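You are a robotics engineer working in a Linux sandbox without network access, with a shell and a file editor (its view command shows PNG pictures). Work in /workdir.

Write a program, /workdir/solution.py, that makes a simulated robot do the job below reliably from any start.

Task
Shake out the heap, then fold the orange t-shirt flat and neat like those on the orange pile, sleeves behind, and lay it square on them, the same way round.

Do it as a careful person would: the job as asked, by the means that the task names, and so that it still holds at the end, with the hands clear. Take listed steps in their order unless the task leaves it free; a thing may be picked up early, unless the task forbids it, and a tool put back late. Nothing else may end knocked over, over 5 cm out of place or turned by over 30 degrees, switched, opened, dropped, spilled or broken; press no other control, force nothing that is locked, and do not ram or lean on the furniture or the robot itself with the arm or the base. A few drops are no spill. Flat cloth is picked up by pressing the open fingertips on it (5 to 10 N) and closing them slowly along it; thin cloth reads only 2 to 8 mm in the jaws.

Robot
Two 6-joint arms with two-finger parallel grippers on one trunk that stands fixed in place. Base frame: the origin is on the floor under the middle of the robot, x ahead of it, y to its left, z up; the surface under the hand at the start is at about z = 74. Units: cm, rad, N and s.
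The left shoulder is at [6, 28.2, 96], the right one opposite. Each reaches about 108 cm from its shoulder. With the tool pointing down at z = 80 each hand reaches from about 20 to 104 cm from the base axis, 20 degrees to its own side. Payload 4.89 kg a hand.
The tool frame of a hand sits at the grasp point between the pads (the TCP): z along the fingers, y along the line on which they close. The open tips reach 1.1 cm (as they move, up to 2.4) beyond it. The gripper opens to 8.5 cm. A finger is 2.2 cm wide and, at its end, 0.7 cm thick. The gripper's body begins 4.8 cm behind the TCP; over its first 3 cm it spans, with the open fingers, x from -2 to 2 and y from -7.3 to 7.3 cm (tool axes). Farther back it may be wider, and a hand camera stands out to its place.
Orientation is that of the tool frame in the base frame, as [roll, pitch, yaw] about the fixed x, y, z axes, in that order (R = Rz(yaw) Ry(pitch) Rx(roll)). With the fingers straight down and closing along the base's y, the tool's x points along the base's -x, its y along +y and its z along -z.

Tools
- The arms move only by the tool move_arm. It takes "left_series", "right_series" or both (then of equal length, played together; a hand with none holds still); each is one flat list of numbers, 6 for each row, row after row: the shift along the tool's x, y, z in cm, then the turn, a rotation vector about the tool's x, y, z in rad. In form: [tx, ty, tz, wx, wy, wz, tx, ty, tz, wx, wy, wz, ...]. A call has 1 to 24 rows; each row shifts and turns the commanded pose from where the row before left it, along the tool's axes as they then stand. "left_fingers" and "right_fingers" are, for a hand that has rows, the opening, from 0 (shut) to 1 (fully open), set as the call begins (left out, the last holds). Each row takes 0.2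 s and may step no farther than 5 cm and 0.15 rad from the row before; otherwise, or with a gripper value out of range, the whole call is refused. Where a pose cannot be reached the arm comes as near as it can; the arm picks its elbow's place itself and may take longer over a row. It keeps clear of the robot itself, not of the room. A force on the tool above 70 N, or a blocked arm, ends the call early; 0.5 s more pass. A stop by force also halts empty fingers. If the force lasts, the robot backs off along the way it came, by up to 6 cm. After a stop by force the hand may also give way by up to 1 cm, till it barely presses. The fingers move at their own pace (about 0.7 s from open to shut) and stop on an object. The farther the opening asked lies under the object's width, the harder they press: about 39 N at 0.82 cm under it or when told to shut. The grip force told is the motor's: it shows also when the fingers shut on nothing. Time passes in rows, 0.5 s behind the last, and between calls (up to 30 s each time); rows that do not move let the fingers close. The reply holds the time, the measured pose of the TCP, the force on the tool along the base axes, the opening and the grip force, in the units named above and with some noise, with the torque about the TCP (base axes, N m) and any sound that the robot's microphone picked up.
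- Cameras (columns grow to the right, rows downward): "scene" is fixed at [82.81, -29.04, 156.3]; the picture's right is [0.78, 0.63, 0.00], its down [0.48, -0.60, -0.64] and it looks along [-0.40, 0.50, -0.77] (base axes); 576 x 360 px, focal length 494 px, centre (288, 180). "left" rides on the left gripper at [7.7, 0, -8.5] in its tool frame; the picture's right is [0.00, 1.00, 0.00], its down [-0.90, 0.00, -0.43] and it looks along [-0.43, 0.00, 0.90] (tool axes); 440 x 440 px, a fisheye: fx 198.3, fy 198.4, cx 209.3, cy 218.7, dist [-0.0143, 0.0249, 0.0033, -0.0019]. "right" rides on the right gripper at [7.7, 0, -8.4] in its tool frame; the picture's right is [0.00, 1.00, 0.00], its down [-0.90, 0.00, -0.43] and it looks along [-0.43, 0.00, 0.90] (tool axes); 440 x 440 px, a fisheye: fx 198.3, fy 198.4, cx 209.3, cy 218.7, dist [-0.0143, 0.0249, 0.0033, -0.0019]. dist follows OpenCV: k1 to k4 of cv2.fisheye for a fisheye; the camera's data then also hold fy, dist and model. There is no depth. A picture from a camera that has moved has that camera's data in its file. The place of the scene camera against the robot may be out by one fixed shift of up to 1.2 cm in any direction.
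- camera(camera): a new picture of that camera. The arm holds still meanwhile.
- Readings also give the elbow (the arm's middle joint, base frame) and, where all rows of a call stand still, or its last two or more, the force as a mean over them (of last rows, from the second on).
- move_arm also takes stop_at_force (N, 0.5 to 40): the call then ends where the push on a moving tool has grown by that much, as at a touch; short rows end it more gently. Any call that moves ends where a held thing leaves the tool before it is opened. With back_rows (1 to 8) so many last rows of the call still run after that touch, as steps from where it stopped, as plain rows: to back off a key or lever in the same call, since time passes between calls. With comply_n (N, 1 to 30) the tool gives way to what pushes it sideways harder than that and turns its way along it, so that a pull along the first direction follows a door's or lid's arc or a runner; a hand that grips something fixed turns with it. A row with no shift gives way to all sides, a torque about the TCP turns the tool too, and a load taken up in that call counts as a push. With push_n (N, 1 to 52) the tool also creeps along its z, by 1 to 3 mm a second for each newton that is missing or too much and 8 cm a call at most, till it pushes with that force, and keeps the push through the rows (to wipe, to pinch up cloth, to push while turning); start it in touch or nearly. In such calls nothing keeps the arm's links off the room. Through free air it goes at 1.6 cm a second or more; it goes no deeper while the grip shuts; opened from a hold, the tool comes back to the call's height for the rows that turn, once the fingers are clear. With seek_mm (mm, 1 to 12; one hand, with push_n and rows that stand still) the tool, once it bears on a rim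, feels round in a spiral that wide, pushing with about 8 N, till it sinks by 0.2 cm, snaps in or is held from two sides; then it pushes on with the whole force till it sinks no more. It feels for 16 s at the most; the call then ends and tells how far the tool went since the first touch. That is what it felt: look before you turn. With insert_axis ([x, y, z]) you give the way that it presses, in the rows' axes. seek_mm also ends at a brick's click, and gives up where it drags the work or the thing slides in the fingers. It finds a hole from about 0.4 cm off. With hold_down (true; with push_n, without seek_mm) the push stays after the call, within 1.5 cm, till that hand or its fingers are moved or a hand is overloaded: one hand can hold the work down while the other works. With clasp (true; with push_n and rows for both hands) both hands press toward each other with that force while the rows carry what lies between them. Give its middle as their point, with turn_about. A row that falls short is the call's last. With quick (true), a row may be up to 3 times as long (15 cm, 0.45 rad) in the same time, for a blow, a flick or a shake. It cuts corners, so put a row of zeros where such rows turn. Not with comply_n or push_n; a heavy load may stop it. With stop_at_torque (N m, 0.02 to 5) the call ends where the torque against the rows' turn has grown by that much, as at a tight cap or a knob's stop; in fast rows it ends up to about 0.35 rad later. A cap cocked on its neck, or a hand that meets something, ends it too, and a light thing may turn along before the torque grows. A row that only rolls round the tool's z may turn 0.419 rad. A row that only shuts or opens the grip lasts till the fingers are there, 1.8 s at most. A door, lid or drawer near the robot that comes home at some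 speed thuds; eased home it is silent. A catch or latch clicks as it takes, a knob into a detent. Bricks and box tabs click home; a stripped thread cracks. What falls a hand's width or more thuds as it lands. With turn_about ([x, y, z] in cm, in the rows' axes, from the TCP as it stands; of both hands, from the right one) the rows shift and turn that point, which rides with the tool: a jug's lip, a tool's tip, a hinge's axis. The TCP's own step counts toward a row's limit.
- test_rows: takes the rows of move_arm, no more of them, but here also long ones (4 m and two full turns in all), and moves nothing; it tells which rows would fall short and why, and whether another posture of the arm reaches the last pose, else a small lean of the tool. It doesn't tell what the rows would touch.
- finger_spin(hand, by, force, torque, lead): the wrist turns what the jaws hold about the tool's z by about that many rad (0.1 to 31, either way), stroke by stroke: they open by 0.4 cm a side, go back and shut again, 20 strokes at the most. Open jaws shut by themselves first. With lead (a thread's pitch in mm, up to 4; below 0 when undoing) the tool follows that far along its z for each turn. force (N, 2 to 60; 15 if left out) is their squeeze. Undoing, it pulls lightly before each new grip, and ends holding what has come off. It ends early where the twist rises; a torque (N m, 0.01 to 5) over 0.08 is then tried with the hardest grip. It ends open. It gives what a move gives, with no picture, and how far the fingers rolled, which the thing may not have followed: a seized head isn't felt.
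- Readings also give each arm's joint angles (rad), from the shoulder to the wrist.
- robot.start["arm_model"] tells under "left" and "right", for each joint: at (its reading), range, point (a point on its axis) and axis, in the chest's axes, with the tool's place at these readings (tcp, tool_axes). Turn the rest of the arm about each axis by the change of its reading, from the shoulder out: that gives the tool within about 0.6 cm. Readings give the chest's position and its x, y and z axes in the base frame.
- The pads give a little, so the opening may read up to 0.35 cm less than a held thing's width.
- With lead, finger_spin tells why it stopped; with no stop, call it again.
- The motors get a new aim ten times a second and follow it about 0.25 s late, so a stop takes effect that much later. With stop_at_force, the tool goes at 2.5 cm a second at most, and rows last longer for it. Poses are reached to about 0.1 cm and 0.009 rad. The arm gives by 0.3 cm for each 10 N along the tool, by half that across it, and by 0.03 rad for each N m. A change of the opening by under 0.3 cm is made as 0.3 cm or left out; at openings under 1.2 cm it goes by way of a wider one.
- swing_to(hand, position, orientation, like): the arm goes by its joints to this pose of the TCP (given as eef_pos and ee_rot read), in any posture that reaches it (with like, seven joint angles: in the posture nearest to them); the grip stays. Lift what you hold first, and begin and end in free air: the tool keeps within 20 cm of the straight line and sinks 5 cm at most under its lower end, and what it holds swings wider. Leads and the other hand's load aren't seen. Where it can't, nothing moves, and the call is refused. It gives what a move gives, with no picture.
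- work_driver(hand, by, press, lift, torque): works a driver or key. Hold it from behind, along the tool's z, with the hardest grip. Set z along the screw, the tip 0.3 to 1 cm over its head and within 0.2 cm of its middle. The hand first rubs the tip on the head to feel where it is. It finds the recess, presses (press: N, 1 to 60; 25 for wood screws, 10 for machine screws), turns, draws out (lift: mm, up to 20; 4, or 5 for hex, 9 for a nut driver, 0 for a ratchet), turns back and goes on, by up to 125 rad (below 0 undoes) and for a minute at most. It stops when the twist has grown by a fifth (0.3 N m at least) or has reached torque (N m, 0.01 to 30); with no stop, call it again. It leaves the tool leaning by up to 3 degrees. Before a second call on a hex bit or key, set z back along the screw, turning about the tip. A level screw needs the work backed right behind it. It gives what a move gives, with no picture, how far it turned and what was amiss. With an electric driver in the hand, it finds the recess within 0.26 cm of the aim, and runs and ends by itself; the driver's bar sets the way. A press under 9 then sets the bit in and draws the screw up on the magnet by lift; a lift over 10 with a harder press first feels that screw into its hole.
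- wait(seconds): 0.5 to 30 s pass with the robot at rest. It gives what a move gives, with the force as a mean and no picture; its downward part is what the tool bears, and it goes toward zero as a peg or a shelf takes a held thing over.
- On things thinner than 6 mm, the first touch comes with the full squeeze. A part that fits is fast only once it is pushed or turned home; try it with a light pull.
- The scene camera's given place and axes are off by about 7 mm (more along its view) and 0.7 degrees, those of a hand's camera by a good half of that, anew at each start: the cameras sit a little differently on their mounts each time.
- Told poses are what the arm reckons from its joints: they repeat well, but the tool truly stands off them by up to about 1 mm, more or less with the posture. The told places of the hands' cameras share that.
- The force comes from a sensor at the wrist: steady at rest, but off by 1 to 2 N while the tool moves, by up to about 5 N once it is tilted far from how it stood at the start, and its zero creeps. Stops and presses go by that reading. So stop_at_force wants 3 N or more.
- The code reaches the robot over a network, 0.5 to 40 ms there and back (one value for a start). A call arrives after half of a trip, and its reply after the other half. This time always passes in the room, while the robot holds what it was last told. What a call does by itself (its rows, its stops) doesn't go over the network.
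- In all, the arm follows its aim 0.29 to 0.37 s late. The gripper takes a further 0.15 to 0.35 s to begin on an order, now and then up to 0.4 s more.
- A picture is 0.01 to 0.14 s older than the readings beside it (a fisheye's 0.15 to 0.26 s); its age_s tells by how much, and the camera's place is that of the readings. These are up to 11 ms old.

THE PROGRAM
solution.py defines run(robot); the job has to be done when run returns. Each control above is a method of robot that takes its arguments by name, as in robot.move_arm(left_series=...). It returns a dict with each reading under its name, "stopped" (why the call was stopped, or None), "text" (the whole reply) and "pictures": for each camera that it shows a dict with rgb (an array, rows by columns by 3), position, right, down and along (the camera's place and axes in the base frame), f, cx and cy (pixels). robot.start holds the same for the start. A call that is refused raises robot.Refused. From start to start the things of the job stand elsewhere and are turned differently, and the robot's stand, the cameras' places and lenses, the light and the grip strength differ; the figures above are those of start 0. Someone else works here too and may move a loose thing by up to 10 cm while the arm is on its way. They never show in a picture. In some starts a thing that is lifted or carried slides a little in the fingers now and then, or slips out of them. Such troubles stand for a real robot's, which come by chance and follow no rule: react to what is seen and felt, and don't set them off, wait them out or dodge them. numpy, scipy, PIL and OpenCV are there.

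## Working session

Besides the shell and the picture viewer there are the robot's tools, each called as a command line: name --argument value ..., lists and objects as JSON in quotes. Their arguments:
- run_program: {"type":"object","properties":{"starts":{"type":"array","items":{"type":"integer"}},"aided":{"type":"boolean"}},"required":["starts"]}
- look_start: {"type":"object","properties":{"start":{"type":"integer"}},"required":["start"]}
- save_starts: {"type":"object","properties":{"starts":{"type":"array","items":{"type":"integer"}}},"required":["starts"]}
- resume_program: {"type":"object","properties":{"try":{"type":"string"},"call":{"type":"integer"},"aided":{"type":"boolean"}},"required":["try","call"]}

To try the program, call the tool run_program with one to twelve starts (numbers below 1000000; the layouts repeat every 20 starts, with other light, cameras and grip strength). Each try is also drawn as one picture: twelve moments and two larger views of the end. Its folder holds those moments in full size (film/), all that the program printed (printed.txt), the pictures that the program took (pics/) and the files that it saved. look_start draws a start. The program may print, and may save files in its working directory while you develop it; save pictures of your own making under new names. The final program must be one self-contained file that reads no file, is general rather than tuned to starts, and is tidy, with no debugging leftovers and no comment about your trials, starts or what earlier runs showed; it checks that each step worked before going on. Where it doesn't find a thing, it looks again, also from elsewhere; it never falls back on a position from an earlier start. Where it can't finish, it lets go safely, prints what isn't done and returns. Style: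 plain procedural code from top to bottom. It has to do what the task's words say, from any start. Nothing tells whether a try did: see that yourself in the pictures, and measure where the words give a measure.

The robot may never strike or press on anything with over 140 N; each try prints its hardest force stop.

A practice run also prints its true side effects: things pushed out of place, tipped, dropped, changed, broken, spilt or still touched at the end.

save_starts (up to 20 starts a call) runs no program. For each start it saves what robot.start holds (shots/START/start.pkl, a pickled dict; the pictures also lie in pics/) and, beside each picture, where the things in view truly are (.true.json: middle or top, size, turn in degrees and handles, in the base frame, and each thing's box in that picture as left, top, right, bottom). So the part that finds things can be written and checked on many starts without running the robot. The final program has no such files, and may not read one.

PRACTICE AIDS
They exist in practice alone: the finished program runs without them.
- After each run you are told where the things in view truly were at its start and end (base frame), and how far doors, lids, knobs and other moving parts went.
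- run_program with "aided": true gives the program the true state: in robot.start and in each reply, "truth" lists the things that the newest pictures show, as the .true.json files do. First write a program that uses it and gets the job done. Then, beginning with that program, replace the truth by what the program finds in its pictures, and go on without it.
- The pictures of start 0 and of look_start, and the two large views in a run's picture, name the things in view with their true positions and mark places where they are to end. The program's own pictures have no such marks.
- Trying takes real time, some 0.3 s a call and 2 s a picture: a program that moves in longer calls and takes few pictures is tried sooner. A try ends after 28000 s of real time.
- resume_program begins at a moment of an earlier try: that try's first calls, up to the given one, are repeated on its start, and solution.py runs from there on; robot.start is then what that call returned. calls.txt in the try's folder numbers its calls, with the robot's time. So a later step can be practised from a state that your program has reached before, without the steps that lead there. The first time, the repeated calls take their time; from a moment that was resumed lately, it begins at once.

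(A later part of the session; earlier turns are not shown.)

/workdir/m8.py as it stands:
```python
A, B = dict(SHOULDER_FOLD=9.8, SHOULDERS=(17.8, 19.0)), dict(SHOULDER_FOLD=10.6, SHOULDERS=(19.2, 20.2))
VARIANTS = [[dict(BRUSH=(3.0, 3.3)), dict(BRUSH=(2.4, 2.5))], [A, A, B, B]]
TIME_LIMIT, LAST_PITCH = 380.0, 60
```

View /workdir/runs/026_start19/film.png

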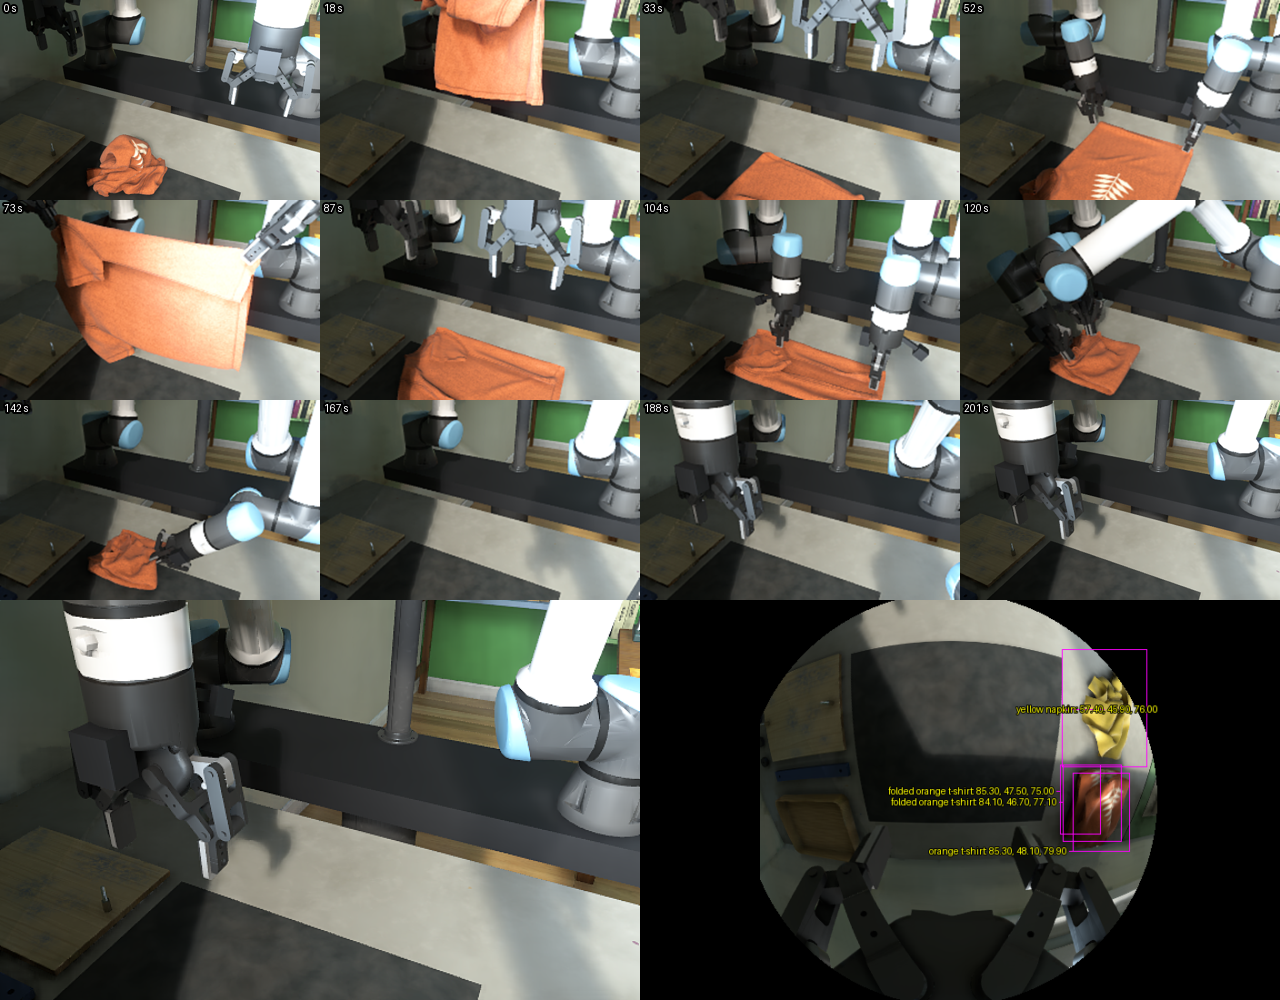

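```bash
cd /workdir && grep -E "^  (measure_|take_packet|shirt_in)|find_work|measure_pile ->" runs/026_start{19,14}/log.txt | cut -c1-170 | tail -24; sed -n 60,80p runs/026_start19/calls.txt | tr '\n' ';'
```

```text
runs/026_start19/log.txt:find_work_place -> [56.00 9.00]
runs/026_start19/log.txt:  shirt_in t=3.0 call 6 l [64.47, 21.0, 118.05] F[1.3, -0.4, 1.6] gap 8.51 r [64.44, -14.95, 118.04] F[-0.4, -0.7, 0.8] gap 8.51
runs/026_start19/log.txt:  shirt_in t=32.6 call 23 l [64.43, 22.19, 115.65] F[0.5, 0.3, 0.6] gap 8.48 r [64.58, -3.83, 115.75] F[-0.1, -0.1, -0.1] gap 8.51
runs/026_start19/log.txt:  shirt_in t=55.7 call 37 l [64.7, 22.26, 115.58] F[0.6, -0.5, 0.1] gap 8.48 r [64.65, -4.08, 115.61] F[-0.4, -1.5, -0.7] gap 8.51
runs/026_start19/log.txt:  shirt_in t=87.0 call 50 l [62.54, 22.19, 111.82] F[0.0, 0.3, 0.4] gap 8.48 r [62.44, -3.8, 111.71] F[-0.6, -0.9, 0.0] gap 8.51
runs/026_start19/log.txt:  measure_folded_side t=87.0 call 50 l [62.54, 22.19, 111.82] F[0.0, 0.3, 0.4] gap 8.48 r [62.44, -3.8, 111.71] F[-0.6, -0.9, 0.0] gap 8.51
runs/026_start19/log.txt:  shirt_in t=107.9 call 61 l [57.51, 22.01, 109.78] F[0.5, -0.3, -0.5] gap 8.51 r [57.5, -4.11, 109.7] F[-0.8, -0.9, -0.6] gap 8.51
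runs/026_start19/log.txt:  measure_strip t=107.9 call 61 l [57.51, 22.01, 109.78] F[0.5, -0.3, -0.5] gap 8.51 r [57.5, -4.11, 109.7] F[-0.8, -0.9, -0.6] gap 8.51
runs/026_start19/log.txt:  shirt_in t=126.3 call 72 l [57.55, 11.99, 105.79] F[-0.3, -0.2, 0.3] gap 8.48 r [57.48, -14.02, 105.74] F[-0.2, -0.3, -0.3] gap 8.48
runs/026_start19/log.txt:  measure_packet t=126.3 call 72 l [57.55, 11.99, 105.79] F[-0.3, -0.2, 0.3] gap 8.48 r [57.48, -14.02, 105.74] F[-0.2, -0.3, -0.3] gap 8.48
runs/026_start19/log.txt:measure_pile -> ([83.99 47.25], [0.99 0.10 -0.10 0.99], [21.47 18.49], [82.46 47.02])
runs/026_start19/log.txt:  take_packet t=144.5 call 83 l [49.31, -1.91, 104.16] F[0.5, 0.0, -0.5] gap 0.45 r [49.99, -32.95, 113.81] F[-0.4, 0.0, -0.2] gap 8.48
runs/026_start14/log.txt:find_work_place -> [59.00 0.00]
runs/026_start14/log.txt:  shirt_in t=5.0 call 6 l [64.52, 21.1, 117.96] F[0.5, -0.2, -0.5] gap 8.53 r [64.49, -15.03, 118.05] F[-0.5, -0.5, 0.0] gap 8.53
runs/026_start14/log.txt:  shirt_in t=37.8 call 26 l [67.7, 12.87, 115.57] F[0.0, 0.2, -0.6] gap 8.53 r [67.39, -13.0, 115.78] F[-0.5, -0.2, -0.4] gap 8.53
runs/026_start14/log.txt:  shirt_in t=64.5 call 40 l [67.84, 12.98, 115.61] F[-0.2, -0.2, -0.3] gap 8.48 r [67.62, -13.1, 115.65] F[-0.4, -0.2, 0.0] gap 8.48
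runs/026_start14/log.txt:  shirt_in t=90.6 call 54 l [62.31, 13.16, 111.87] F[-0.1, -0.6, -0.3] gap 8.53 r [62.48, -12.91, 111.54] F[-0.6, -0.7, -0.2] gap 8.53
runs/026_start14/log.txt:  measure_folded_side t=90.6 call 54 l [62.31, 13.16, 111.87] F[-0.1, -0.6, -0.3] gap 8.53 r [62.48, -12.91, 111.54] F[-0.6, -0.7, -0.2] gap 8.53
runs/026_start14/log.txt:  shirt_in t=105.8 call 65 l [57.39, 12.92, 109.72] F[-0.1, -0.4, 0.3] gap 8.53 r [57.35, -12.92, 109.75] F[-0.2, -0.5, 0.0] gap 8.53
runs/026_start14/log.txt:  measure_strip t=105.8 call 65 l [57.39, 12.92, 109.72] F[-0.1, -0.4, 0.3] gap 8.53 r [57.35, -12.92, 109.75] F[-0.2, -0.5, 0.0] gap 8.53
runs/026_start14/log.txt:  shirt_in t=124.7 call 76 l [57.61, 2.94, 105.59] F[0.3, -0.2, -0.7] gap 8.53 r [57.56, -23.1, 105.79] F[-0.3, -0.6, -0.1] gap 8.53
runs/026_start14/log.txt:  measure_packet t=124.7 call 76 l [57.61, 2.94, 105.59] F[0.3, -0.2, -0.7] gap 8.53 r [57.56, -23.1, 105.79] F[-0.3, -0.6, -0.1] gap 8.53
runs/026_start14/log.txt:measure_pile -> ([89.64 37.43], [0.97 -0.24 0.24 0.97], [21.84 18.42], [88.12 37.56])
runs/026_start14/log.txt:  take_packet t=141.2 call 87 l [48.55, -11.95, 103.97] F[-0.2, 0.6, -0.4] gap 0.49 r [50.13, -42.24, 113.71] F[-0.3, -0.8, -0.3] gap 8.53
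60 107.9 s camera;61 107.9 s camera;62 110.0 s move_arm;63 112.5 s move_arm;64 115.3 s move_arm;65 119.5 s move_arm;66 120.9 s move_arm;67 122.3 s move_arm;68 123.5 s move_arm;69 125.5 s move_arm;70 126.3 s move_arm;71 126.3 s camera;72 126.3 s camera;73 128.8 s move_arm;74 130.4 s move_arm;75 130.4 s camera;76 132.2 s move_arm;77 133.9 s move_arm;78 133.9 s camera;79 136.1 s move_arm;80 137.7 s move_arm;
```

```bash
cd /workdir && wc -l core.py dev.py m8.py
```

```text
  914 core.py
  139 dev.py
    3 m8.py
 1056 total
```

```bash
cd /workdir && sed -n 1,470p core.py
```

```text
"""Shake out a heaped orange t-shirt, fold it and lay it on the pile of folded ones.

The shirt is shaken and drawn over the table until it lies flat and face up. It is hung from
one fold line and laid face down, the other side and then the hem are turned over, and the
packet is drawn onto the pile. The hand cameras check each step; after a setback the shirt is
shaken out anew.
"""
from contextlib import suppress
from itertools import combinations

import cv2
import numpy as np
from scipy.ndimage import map_coordinates
from scipy.optimize import least_squares
from scipy.spatial.transform import Rotation

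HANDS = ("left", "right")
SIDE = {"left": 1, "right": -1}
SHOULDER = {"left": np.array([6.0, 28.2]), "right": np.array([6.0, -28.2])}
REACH_CENTRE = {"left": np.array([6.0, 41.5]), "right": np.array([6.0, -41.5])}
REACH = 88.0
TABLE = 74.0
FULL_GAP, CLOTH_GAP, ONE_LAYER_GAP, EMPTY_GAP = 8.5, 2.0, 0.265, 0.08
TIME_LIMIT, MOST_SETBACKS, MOST_LIFTS = 1500.0, 30, 6

# The top-down map of the table: its first cell, its cell size and its cells' places.
MAP_ORIGIN = np.array([12.0, -55.0])
CELL = 0.25
MAP_XY = MAP_ORIGIN + CELL * np.stack(np.mgrid[0:400, 0:520], -1)

# The spread-out shirt, measured from the middle of its hem: toward the neck, and sideways.
HALF_WIDTH = 15.7
NECK = np.array([[41.3, 0.0]] + [[u, side * v] for side in (-1, 1)
                                 for u, v in ((41.4, 2.0), (41.9, 3.7), (42.5, 5.0), (41.5, 6.3), (40.6, 7.5))])
HEM_FOLD, SHOULDER_FOLD = 8.8, 9.8
PACKET_LENGTH = 23.0

state = {}


class Setback(Exception):
    """A step did not work out."""


def require(condition, trouble):
    if not condition:
        raise Setback(trouble)


# ---------------------------------------------------------------- geometry

def unit(v):
    return np.asarray(v, float) / (np.linalg.norm(v) + 1e-9)


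def distance(a, b):
    return np.linalg.norm(np.subtract(a, b), axis=-1)


def across(v):
    """The level direction a quarter turn to the left of v."""
    return np.array([-v[1], v[0]])


def axes_of(along):
    return np.array([along, across(along)])


def heading(v):
    return np.degrees(np.arctan2(v[1], v[0]))


def direction(degrees):
    return np.array([np.cos(np.radians(degrees)), np.sin(np.radians(degrees))])


def at_height(xy, height):
    return np.array([xy[0], xy[1], TABLE + height])


def tool_down(yaw=0.0, lean=(0.0, 0.0)):
    """Fingers down and turned by yaw; then pointed toward the level vector lean, by its length in degrees."""
    tilt = Rotation.from_rotvec(np.radians([lean[1], -lean[0], 0.0]))
    return (tilt * Rotation.from_euler("z", yaw, degrees=True)).as_matrix() @ np.diag([-1.0, 1.0, -1.0])


def tip_reach(gap):
    """How far the fingertips stand beyond the TCP at this opening."""
    return np.sqrt(5.715 ** 2 - (gap / 2 - 0.55) ** 2) - 3.29


def tips_at(xy, height, axes, gap=0.0):
    """The pose with the fingertips' middle over xy and their lowest corner at this height over the table."""
    drop = 1.1 * abs(axes[2, 0]) + (gap / 2 + 0.7) * abs(axes[2, 1])
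    return at_height(xy, height + drop) - tip_reach(gap) * axes[:, 2], axes


def reach_lean(hand, xy, height):
    """The forward lean of the fingers that lets the arm reach a far or high place."""
    strain = max(1.2 * (xy[0] - 74), 2.4 * (distance(xy, REACH_CENTRE[hand]) - 79))
    return np.array([np.clip(strain + 0.45 * height, 0, 28), 0.0])


# ---------------------------------------------------------------- motion

def reading(hand, name):
    return np.array(state["reply"][f"{hand}_{name}"], float)


def measured_pose(hand):
    return reading(hand, "eef_pos"), Rotation.from_euler("xyz", reading(hand, "ee_rot")).as_matrix()


def play(tracks, gaps=None, **options):
    """Send each hand through its list of poses, one pose a row."""
    robot, aim = state["robot"], state["aim"]
    for first in range(0, len(next(iter(tracks.values()))), 24):
        call, ends = dict(options), {}
        for hand, track in tracks.items():
            poses = [aim[hand], *track[first:first + 24]]
            call[f"{hand}_series"] = [
                float(v) for (place, axes), (next_place, next_axes) in zip(poses, poses[1:])
                for v in (*(axes.T @ (next_place - place)), *Rotation.from_matrix(axes.T @ next_axes).as_rotvec())]
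            if gaps and hand in gaps:
                call[f"{hand}_fingers"] = float(gaps[hand] / FULL_GAP)
            ends[hand] = poses[-1]
        try:
            state["reply"] = robot.move_arm(**call)
        except robot.Refused as refusal:
            raise Setback(f"a move was refused ({refusal})")
        stopped = state["reply"]["stopped"]
        short = "out of reach" in state["reply"]["text"] and any(
            distance(reading(hand, "eef_pos"), ends[hand][0]) > 0.6 for hand in tracks)
        aim.update({hand: measured_pose(hand) for hand in tracks} if stopped or short or "push_n" in options else ends)
        if stopped and "stop_at_force" in options:
            return
        require(not stopped and not short, f"a move ended early ({stopped or 'out of reach'})")


def pose_numbers(hand, pose):
    """A pose as place, yaw and lean, with the yaw in the range that this hand's wrist covers."""
    place, axes = pose
    lean = unit(axes[:2, 2]) * np.degrees(np.arccos(np.clip(-axes[2, 2], -1, 1)))
    yaw = heading(-(tool_down() @ tool_down(0, lean).T @ axes)[:2, 0])
    return np.array([*place, (yaw + 35 * SIDE[hand] + 180) % 360 - 180 - 35 * SIDE[hand], *lean])


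def move(ways, gaps=None, step=4.5, **options):
    """Move the hands together in straight lines through their poses, step cm a row at most."""
    turn = min(24, 2.2 * step) if step > 5 else 8
    if step > 5:
        options["quick"] = True
    stops = {hand: [pose_numbers(hand, pose) for pose in [state["aim"][hand], *way]] for hand, way in ways.items()}
    legs = np.diff(list(stops.values()), axis=1)
    swing = np.linalg.norm(legs[..., 4:], axis=-1)
    sizes = np.maximum(np.linalg.norm(legs[..., :3], axis=-1) / step,
                       np.hypot(abs(legs[..., 3]) + 0.6 * swing, swing) / turn)
    counts = np.maximum(np.ceil(sizes.max(0)), 1).astype(int)
    play({hand: [(row[:3], tool_down(row[3], row[4:])) for start, end, count in zip(stop, stop[1:], counts)
                 for row in np.linspace(start, end, count + 1)[1:]] for hand, stop in stops.items()}, gaps, **options)


def travel(poses, gaps=None):
    """Take both hands through free air to their poses, keeping them apart on the way."""
    ways = {hand: [] for hand in HANDS}
    for pair in (state["aim"], poses):
        apart = (pair["left"][0] - pair["right"][0])[:2]
        lacking = 26 - np.linalg.norm(apart)
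        if lacking > 2:
            for hand in HANDS:
                ways[hand].append((pair[hand][0] + (*(SIDE[hand] * lacking / 2 * unit(apart)), 3), pair[hand][1]))
    move({hand: ways[hand] + [poses[hand]] for hand in HANDS}, gaps, step=9)


def shifted(hand, shift):
    place, axes = state["aim"][hand]
    return place + shift, axes


def parked(hand):
    """A pose high on the hand's own side, out of the other one's way."""
    return at_height((50, state["work"][1] + 42 * SIDE[hand]), 40), tool_down()


def other(hand):
    return HANDS[hand == "left"]


def set_fingers(hands, gap, **options):
    play({hand: [state["aim"][hand]] for hand in hands}, {hand: gap for hand in hands}, **options)


def holding(hand):
    return EMPTY_GAP < reading(hand, "finger_gap") < CLOTH_GAP


def check_hold(hands):
    for hand in hands:
        require(holding(hand), f"the {hand} hand holds no cloth")


def pinch(grips, gap, least=EMPTY_GAP):
    """Press the open fingertips on the cloth and close them along it.

    Each hand's grip is a place, the tool's axes and a step into the cloth; a hand that reads
    less than least tries once more, that much farther in.
    """
    travel({hand: tips_at(xy, 12, axes, gap) for hand, (xy, axes, _) in grips.items()}, {hand: gap for hand in grips})
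    for second_try in (False, True):
        move({hand: [tips_at(xy, height, axes, gap) for height in (1.8, 0.4)] for hand, (xy, axes, _) in grips.items()})
        set_fingers(grips, 0, push_n=6)
        grips = {hand: (xy + deeper, axes, deeper) for hand, (xy, axes, deeper) in grips.items()
                 if reading(hand, "finger_gap") < least}
        if second_try or not grips:
            break
        gap += 1
        set_fingers(grips, gap)
        move({hand: [shifted(hand, (0, 0, 3))] for hand in grips})
    check_hold(HANDS)


# ---------------------------------------------------------------- vision

def picture(camera):
    return state["robot"].camera(camera=camera)["pictures"][camera]


def project(pic, points):
    """The pixels of points in a hand camera's picture, and whether each is in view ahead of the fingers."""
    rays = points - np.asarray(pic["position"])
    x, y, z = (rays @ np.asarray(pic[name]) for name in ("right", "down", "along"))
    radius = np.hypot(x, y) + 1e-9
    angle = np.arctan2(radius, z)
    scale = angle * np.polyval([*pic["dist"][::-1], 1.0], angle ** 2) / radius
    pixels = np.stack([pic["cx"] + pic["f"] * scale * x, pic["cy"] + pic["fy"] * scale * y], -1)
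    inside = np.all((pixels > 3) & (pixels < np.array(pic["rgb"].shape[1::-1]) - 4), -1)
    return pixels.astype(np.float32), inside & (angle < 1.03) & (y < 0.1 * z)


def level_points(xy, height):
    return np.dstack([xy, np.full(xy.shape[:2], TABLE + height)])


def disc(radius):
    size = 2 * int(round(radius / CELL)) + 1
    return cv2.getStructuringElement(cv2.MORPH_ELLIPSE, (size, size))


def morph(mask, operation, radius):
    return cv2.morphologyEx(mask.astype(np.uint8), operation, disc(radius)) > 0


def depth_inside(mask):
    """Each cell's distance from the mask's outline in cm, negative outside."""
    inner, outer = (cv2.distanceTransform(m.astype(np.uint8), cv2.DIST_L2, 5) for m in (mask, ~mask))
    return CELL * np.where(mask, inner - 0.5, 0.5 - outer)


def contours(mask):
    return cv2.findContours(mask.astype(np.uint8), cv2.RETR_EXTERNAL, cv2.CHAIN_APPROX_NONE)[0]


def filled(shapes):
    return cv2.drawContours(np.zeros(MAP_XY.shape[:2], np.uint8), shapes, -1, 1, cv2.FILLED) > 0


def outline(mask):
    return MAP_ORIGIN + CELL * max(contours(mask), key=len)[:, 0, ::-1]


def sample(layer, xy):
    """A map layer's values at these places."""
    cells = (np.asarray(xy) - MAP_ORIGIN) / CELL
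    return map_coordinates(layer, cells.reshape(-1, 2).T, float, order=1, mode="nearest").reshape(cells.shape[:-1])


def top_view(pic, height):
    """What a picture shows on the level at this height over the table, as map layers."""
    pixels, seen = project(pic, level_points(MAP_XY, height))
    rgb = cv2.remap(cv2.GaussianBlur(pic["rgb"], (0, 0), 0.6).astype(np.float32), pixels, None, cv2.INTER_LINEAR) + 2
    red, yellow = np.log(rgb[..., 0] / rgb[..., 1]), np.log(rgb[..., 1] / rgb[..., 2])
    grey = seen & (abs(red) < 0.15) & (abs(yellow) < 0.2) & (rgb[..., 1] > 50) & (rgb.max(-1) < 245)
    if grey.any():
        red, yellow = red - np.median(red[grey]), yellow - np.median(yellow[grey])
    orange = seen & (red > np.where(rgb[..., 0] > 240, 0.2, 0.33)) & (red > 0.75 * yellow) & (yellow > 0.12)
    orange = morph(orange, cv2.MORPH_OPEN, 0.25)
    cloth = filled(contours(morph(orange, cv2.MORPH_CLOSE, 1.0)))
    pale = seen & ~orange
    if orange.any():
        pale &= rgb[..., 1] > 1.35 * np.median(rgb[..., 1][orange])
    coloured = morph(seen & (red + yellow > 0.19) & (rgb[..., 0] > 25), cv2.MORPH_OPEN, 0.75)
    return {"seen": seen, "depth": depth_inside(cloth), "pale": pale, "coloured": coloured}


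def merged_view(pics, height):
    """The mean of several pictures' top views."""
    views = [top_view(pic, height) for pic in pics]
    seen = np.any([view["seen"] for view in views], 0)
    return {"seen": seen,
            "cloth": sum(np.clip(view["depth"], -3, 3) * view["seen"] for view in views) > 0,
            "pale": np.any([view["pale"] for view in views], 0),
            "coloured": seen & np.all([view["coloured"] | ~view["seen"] for view in views], 0)}


def patches(cloth):
    """The separate pieces of a mask of cloth, largest first."""
    found = sorted(contours(cloth), key=cv2.contourArea, reverse=True)
    return [filled([contour]) for contour in found if cv2.contourArea(contour) * CELL ** 2 > 80]


def bounding_box(mask):
    """The middle, the two axes and the two sizes of the smallest rectangle round a mask."""
    middle, size, turn = cv2.minAreaRect(outline(mask).astype(np.float32))
    return np.array(middle), axes_of(direction(turn)), np.array(size) + CELL


def squareness(mask):
    return cv2.contourArea(cv2.convexHull(outline(mask).astype(np.float32))) / bounding_box(mask)[2].prod()


def cloth_share(mask):
    """The share of each cell's surroundings that is cloth."""
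    kernel = disc(4.5).astype(np.float32)
    return cv2.filter2D(mask.astype(np.float32), -1, kernel / kernel.sum())


def corners(mask):
    """The places where the outline juts out, each with its share of cloth."""
    edge = outline(mask)
    share = sample(cloth_share(mask), edge)
    found = []
    for i in np.argsort(share):
        sharpest = share[i] <= share[distance(edge, edge[i]) < 3.5].min()
        if share[i] < 0.44 and sharpest and all(distance(edge[i], p) > 3.5 for p, _ in found):
            found.append((edge[i], share[i]))
    return found


def grip_point(mask, corner, radius=2.8):
    """A place just inside a corner of the cloth."""
    return MAP_XY[mask & (distance(MAP_XY, corner) < radius)].mean(0)


def print_places(view, mask):
    """The places at which the pale print shows on a piece of cloth."""
    hull = filled([cv2.convexHull(max(contours(mask), key=len))])
    pale = view["pale"] & morph(hull, cv2.MORPH_ERODE, 1.0)
    groups = contours(morph(pale, cv2.MORPH_DILATE, 0.75))
    return MAP_XY[pale & filled(sorted(groups, key=cv2.contourArea)[-1:])]


def fit_outline(mask, shape, guesses):
    """The numbers for which the places shape(numbers) lie best on the outline, and their mean misfit."""
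    depth = depth_inside(mask)
    fits = [least_squares(lambda p: sample(depth, shape(p)), guess, loss="soft_l1", f_scale=0.3) for guess in guesses]
    best = min(fits, key=lambda fit: fit.cost)
    return best.x, abs(best.fun).mean()


def fit_neck(mask, hem, axes, offset):
    """How far the neck lies from its place on a flat shirt, along and across; and the misfit."""
    return fit_outline(mask, lambda p: hem + (NECK + p) @ axes, [[0.1, offset + v] for v in (-2.3, 0.1, 2.3)])


def top_height(pics, place):
    """The height over the table at which two pictures agree best round a place."""
    spots = place + np.stack(np.mgrid[-8:8:0.25, -6:6:0.25], -1)

    def likeness(height):
        shots = [cv2.remap(pic["rgb"][..., 1].astype(np.float32), project(pic, level_points(spots, height))[0],
                           None, cv2.INTER_LINEAR).ravel() for pic in pics]
        return np.corrcoef(*shots)[0, 1]

    return max(np.arange(1.0, 14.0, 0.2), key=likeness)


# ---------------------------------------------------------------- looking round

def look_down(middle, height, spread=13.0):
    """Hold both hands over a place, fingers open, and take their pictures."""
    travel({hand: (at_height(np.add(middle, (8.5, SIDE[hand] * spread)), height), tool_down()) for hand in HANDS},
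           {hand: FULL_GAP for hand in HANDS})
    move({hand: [state["aim"][hand]] for hand in HANDS})
    return [picture(hand) for hand in HANDS]


def surveys():
    """Sets of pictures of the whole table, from one place after another."""
    for middle, height, spread in (((56, 3), 44, 18), ((62, 8), 40, 26), ((50, 0), 50, 14)):
        pics = look_down(middle, height, spread)
        move({"left": [(state["aim"]["left"][0], tool_down(0, (16, 0)))]}, step=10)
        yield pics + [picture("left")]


def find_work_place(room):
    """The middle of the roomiest bare stretch of table that both arms reach well."""
    middles = np.array([[x, y] for x in np.arange(54.0, 61.0) for y in np.arange(-12.0, 18.0)])
    spine = np.array([[x, 0] for x in np.arange(-4.0, 19.0, 2)])
    clearance = sample(room, middles[:, None] + spine).min(1)
    return middles[np.argmax(clearance - 0.02 * abs(middles[:, 1]) - 0.05 * abs(middles[:, 0] - 56))]


def look_at_table():
    """Find the heap, the pile and a place to work. Returns the view and the heap's mask."""
    for pics in surveys():
        view = merged_view(pics, 2.0)
        found = sorted(patches(view["cloth"])[:2], key=squareness)
        if len(found) == 2 and squareness(found[1]) > 0.86:
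            heap, pile = found
            taken = (view["coloured"] & ~morph(heap, cv2.MORPH_DILATE, 3.0)) | ~view["seen"]
            state["room"] = -depth_inside(taken)
            state["work"] = find_work_place(state["room"])
            state["pile"], state["by_pile"] = MAP_XY[pile].mean(0), morph(pile, cv2.MORPH_DILATE, 2.0)
            return shirt_in(pics)
    raise Setback("the heap and the pile were not both found")


def shirt_in(pics, level=0.8):
    """The pictures' view, and the mask of the largest piece of cloth beside the pile."""
    view = merged_view(pics, level)
    found = patches(view["cloth"] & ~state["by_pile"])
    require(found, "the shirt is not in view")
    return view, found[0]


def look_at_shirt(middle, height, level=0.8):
    return shirt_in(look_down(middle, height), level)


def look_at_pile():
    """Two pictures of the pile from the left hand."""
    pics = []
    for side in (-7, 7):
        spot = min(state["pile"][0] - 7, 80), state["pile"][1] + side
        move({"left": [(at_height(spot, 31), tool_down(0, (18, 0)))], "right": [parked("right")]},
             {"left": FULL_GAP}, step=10)
        move({"left": [state["aim"]["left"]]})
        pics.append(picture("left"))
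    return pics


def pile_in(view):
    found = patches(view["cloth"])
    require(found, "the pile is not in view")
    return min(found, key=lambda mask: distance(MAP_XY[mask].mean(0), state["pile"]))


# ---------------------------------------------------------------- hanging cloth from both hands

def pair_pose(middle, half, height, lean, line=(0.0, 1.0), tilt=0.0):
    """Both hands' poses for holding cloth stretched along a line, which runs from the right hand to the left."""
    line, poses = np.asarray(line), {}
    for hand in HANDS:
        xy = middle + SIDE[hand] * half * line
        pointing = reach_lean(hand, xy, height) + (tilt, 0) - SIDE[hand] * lean * line
        poses[hand] = tips_at(xy, height, tool_down(heading(line) + state["grip_yaw"][hand], pointing))
    return poses


def move_pair(poses, **options):
    move({hand: [pose[hand] for pose in poses] for hand in HANDS}, **options)


def hang_up(left, right, hang, height, slack, deeper=0.0, least=EMPTY_GAP):
    """Lift the cloth by two places and turn it across the robot's front. Returns half the hands' distance.

    The fingers close across the line between the places, and lean only along it.
    """
    middle, line, half = (left + right) / 2, unit(left - right), distance(left, right) / 2
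    state["grip_yaw"] = {hand: yaw + 180 * (direction(heading(line) + yaw)[0] < -0.6)
```

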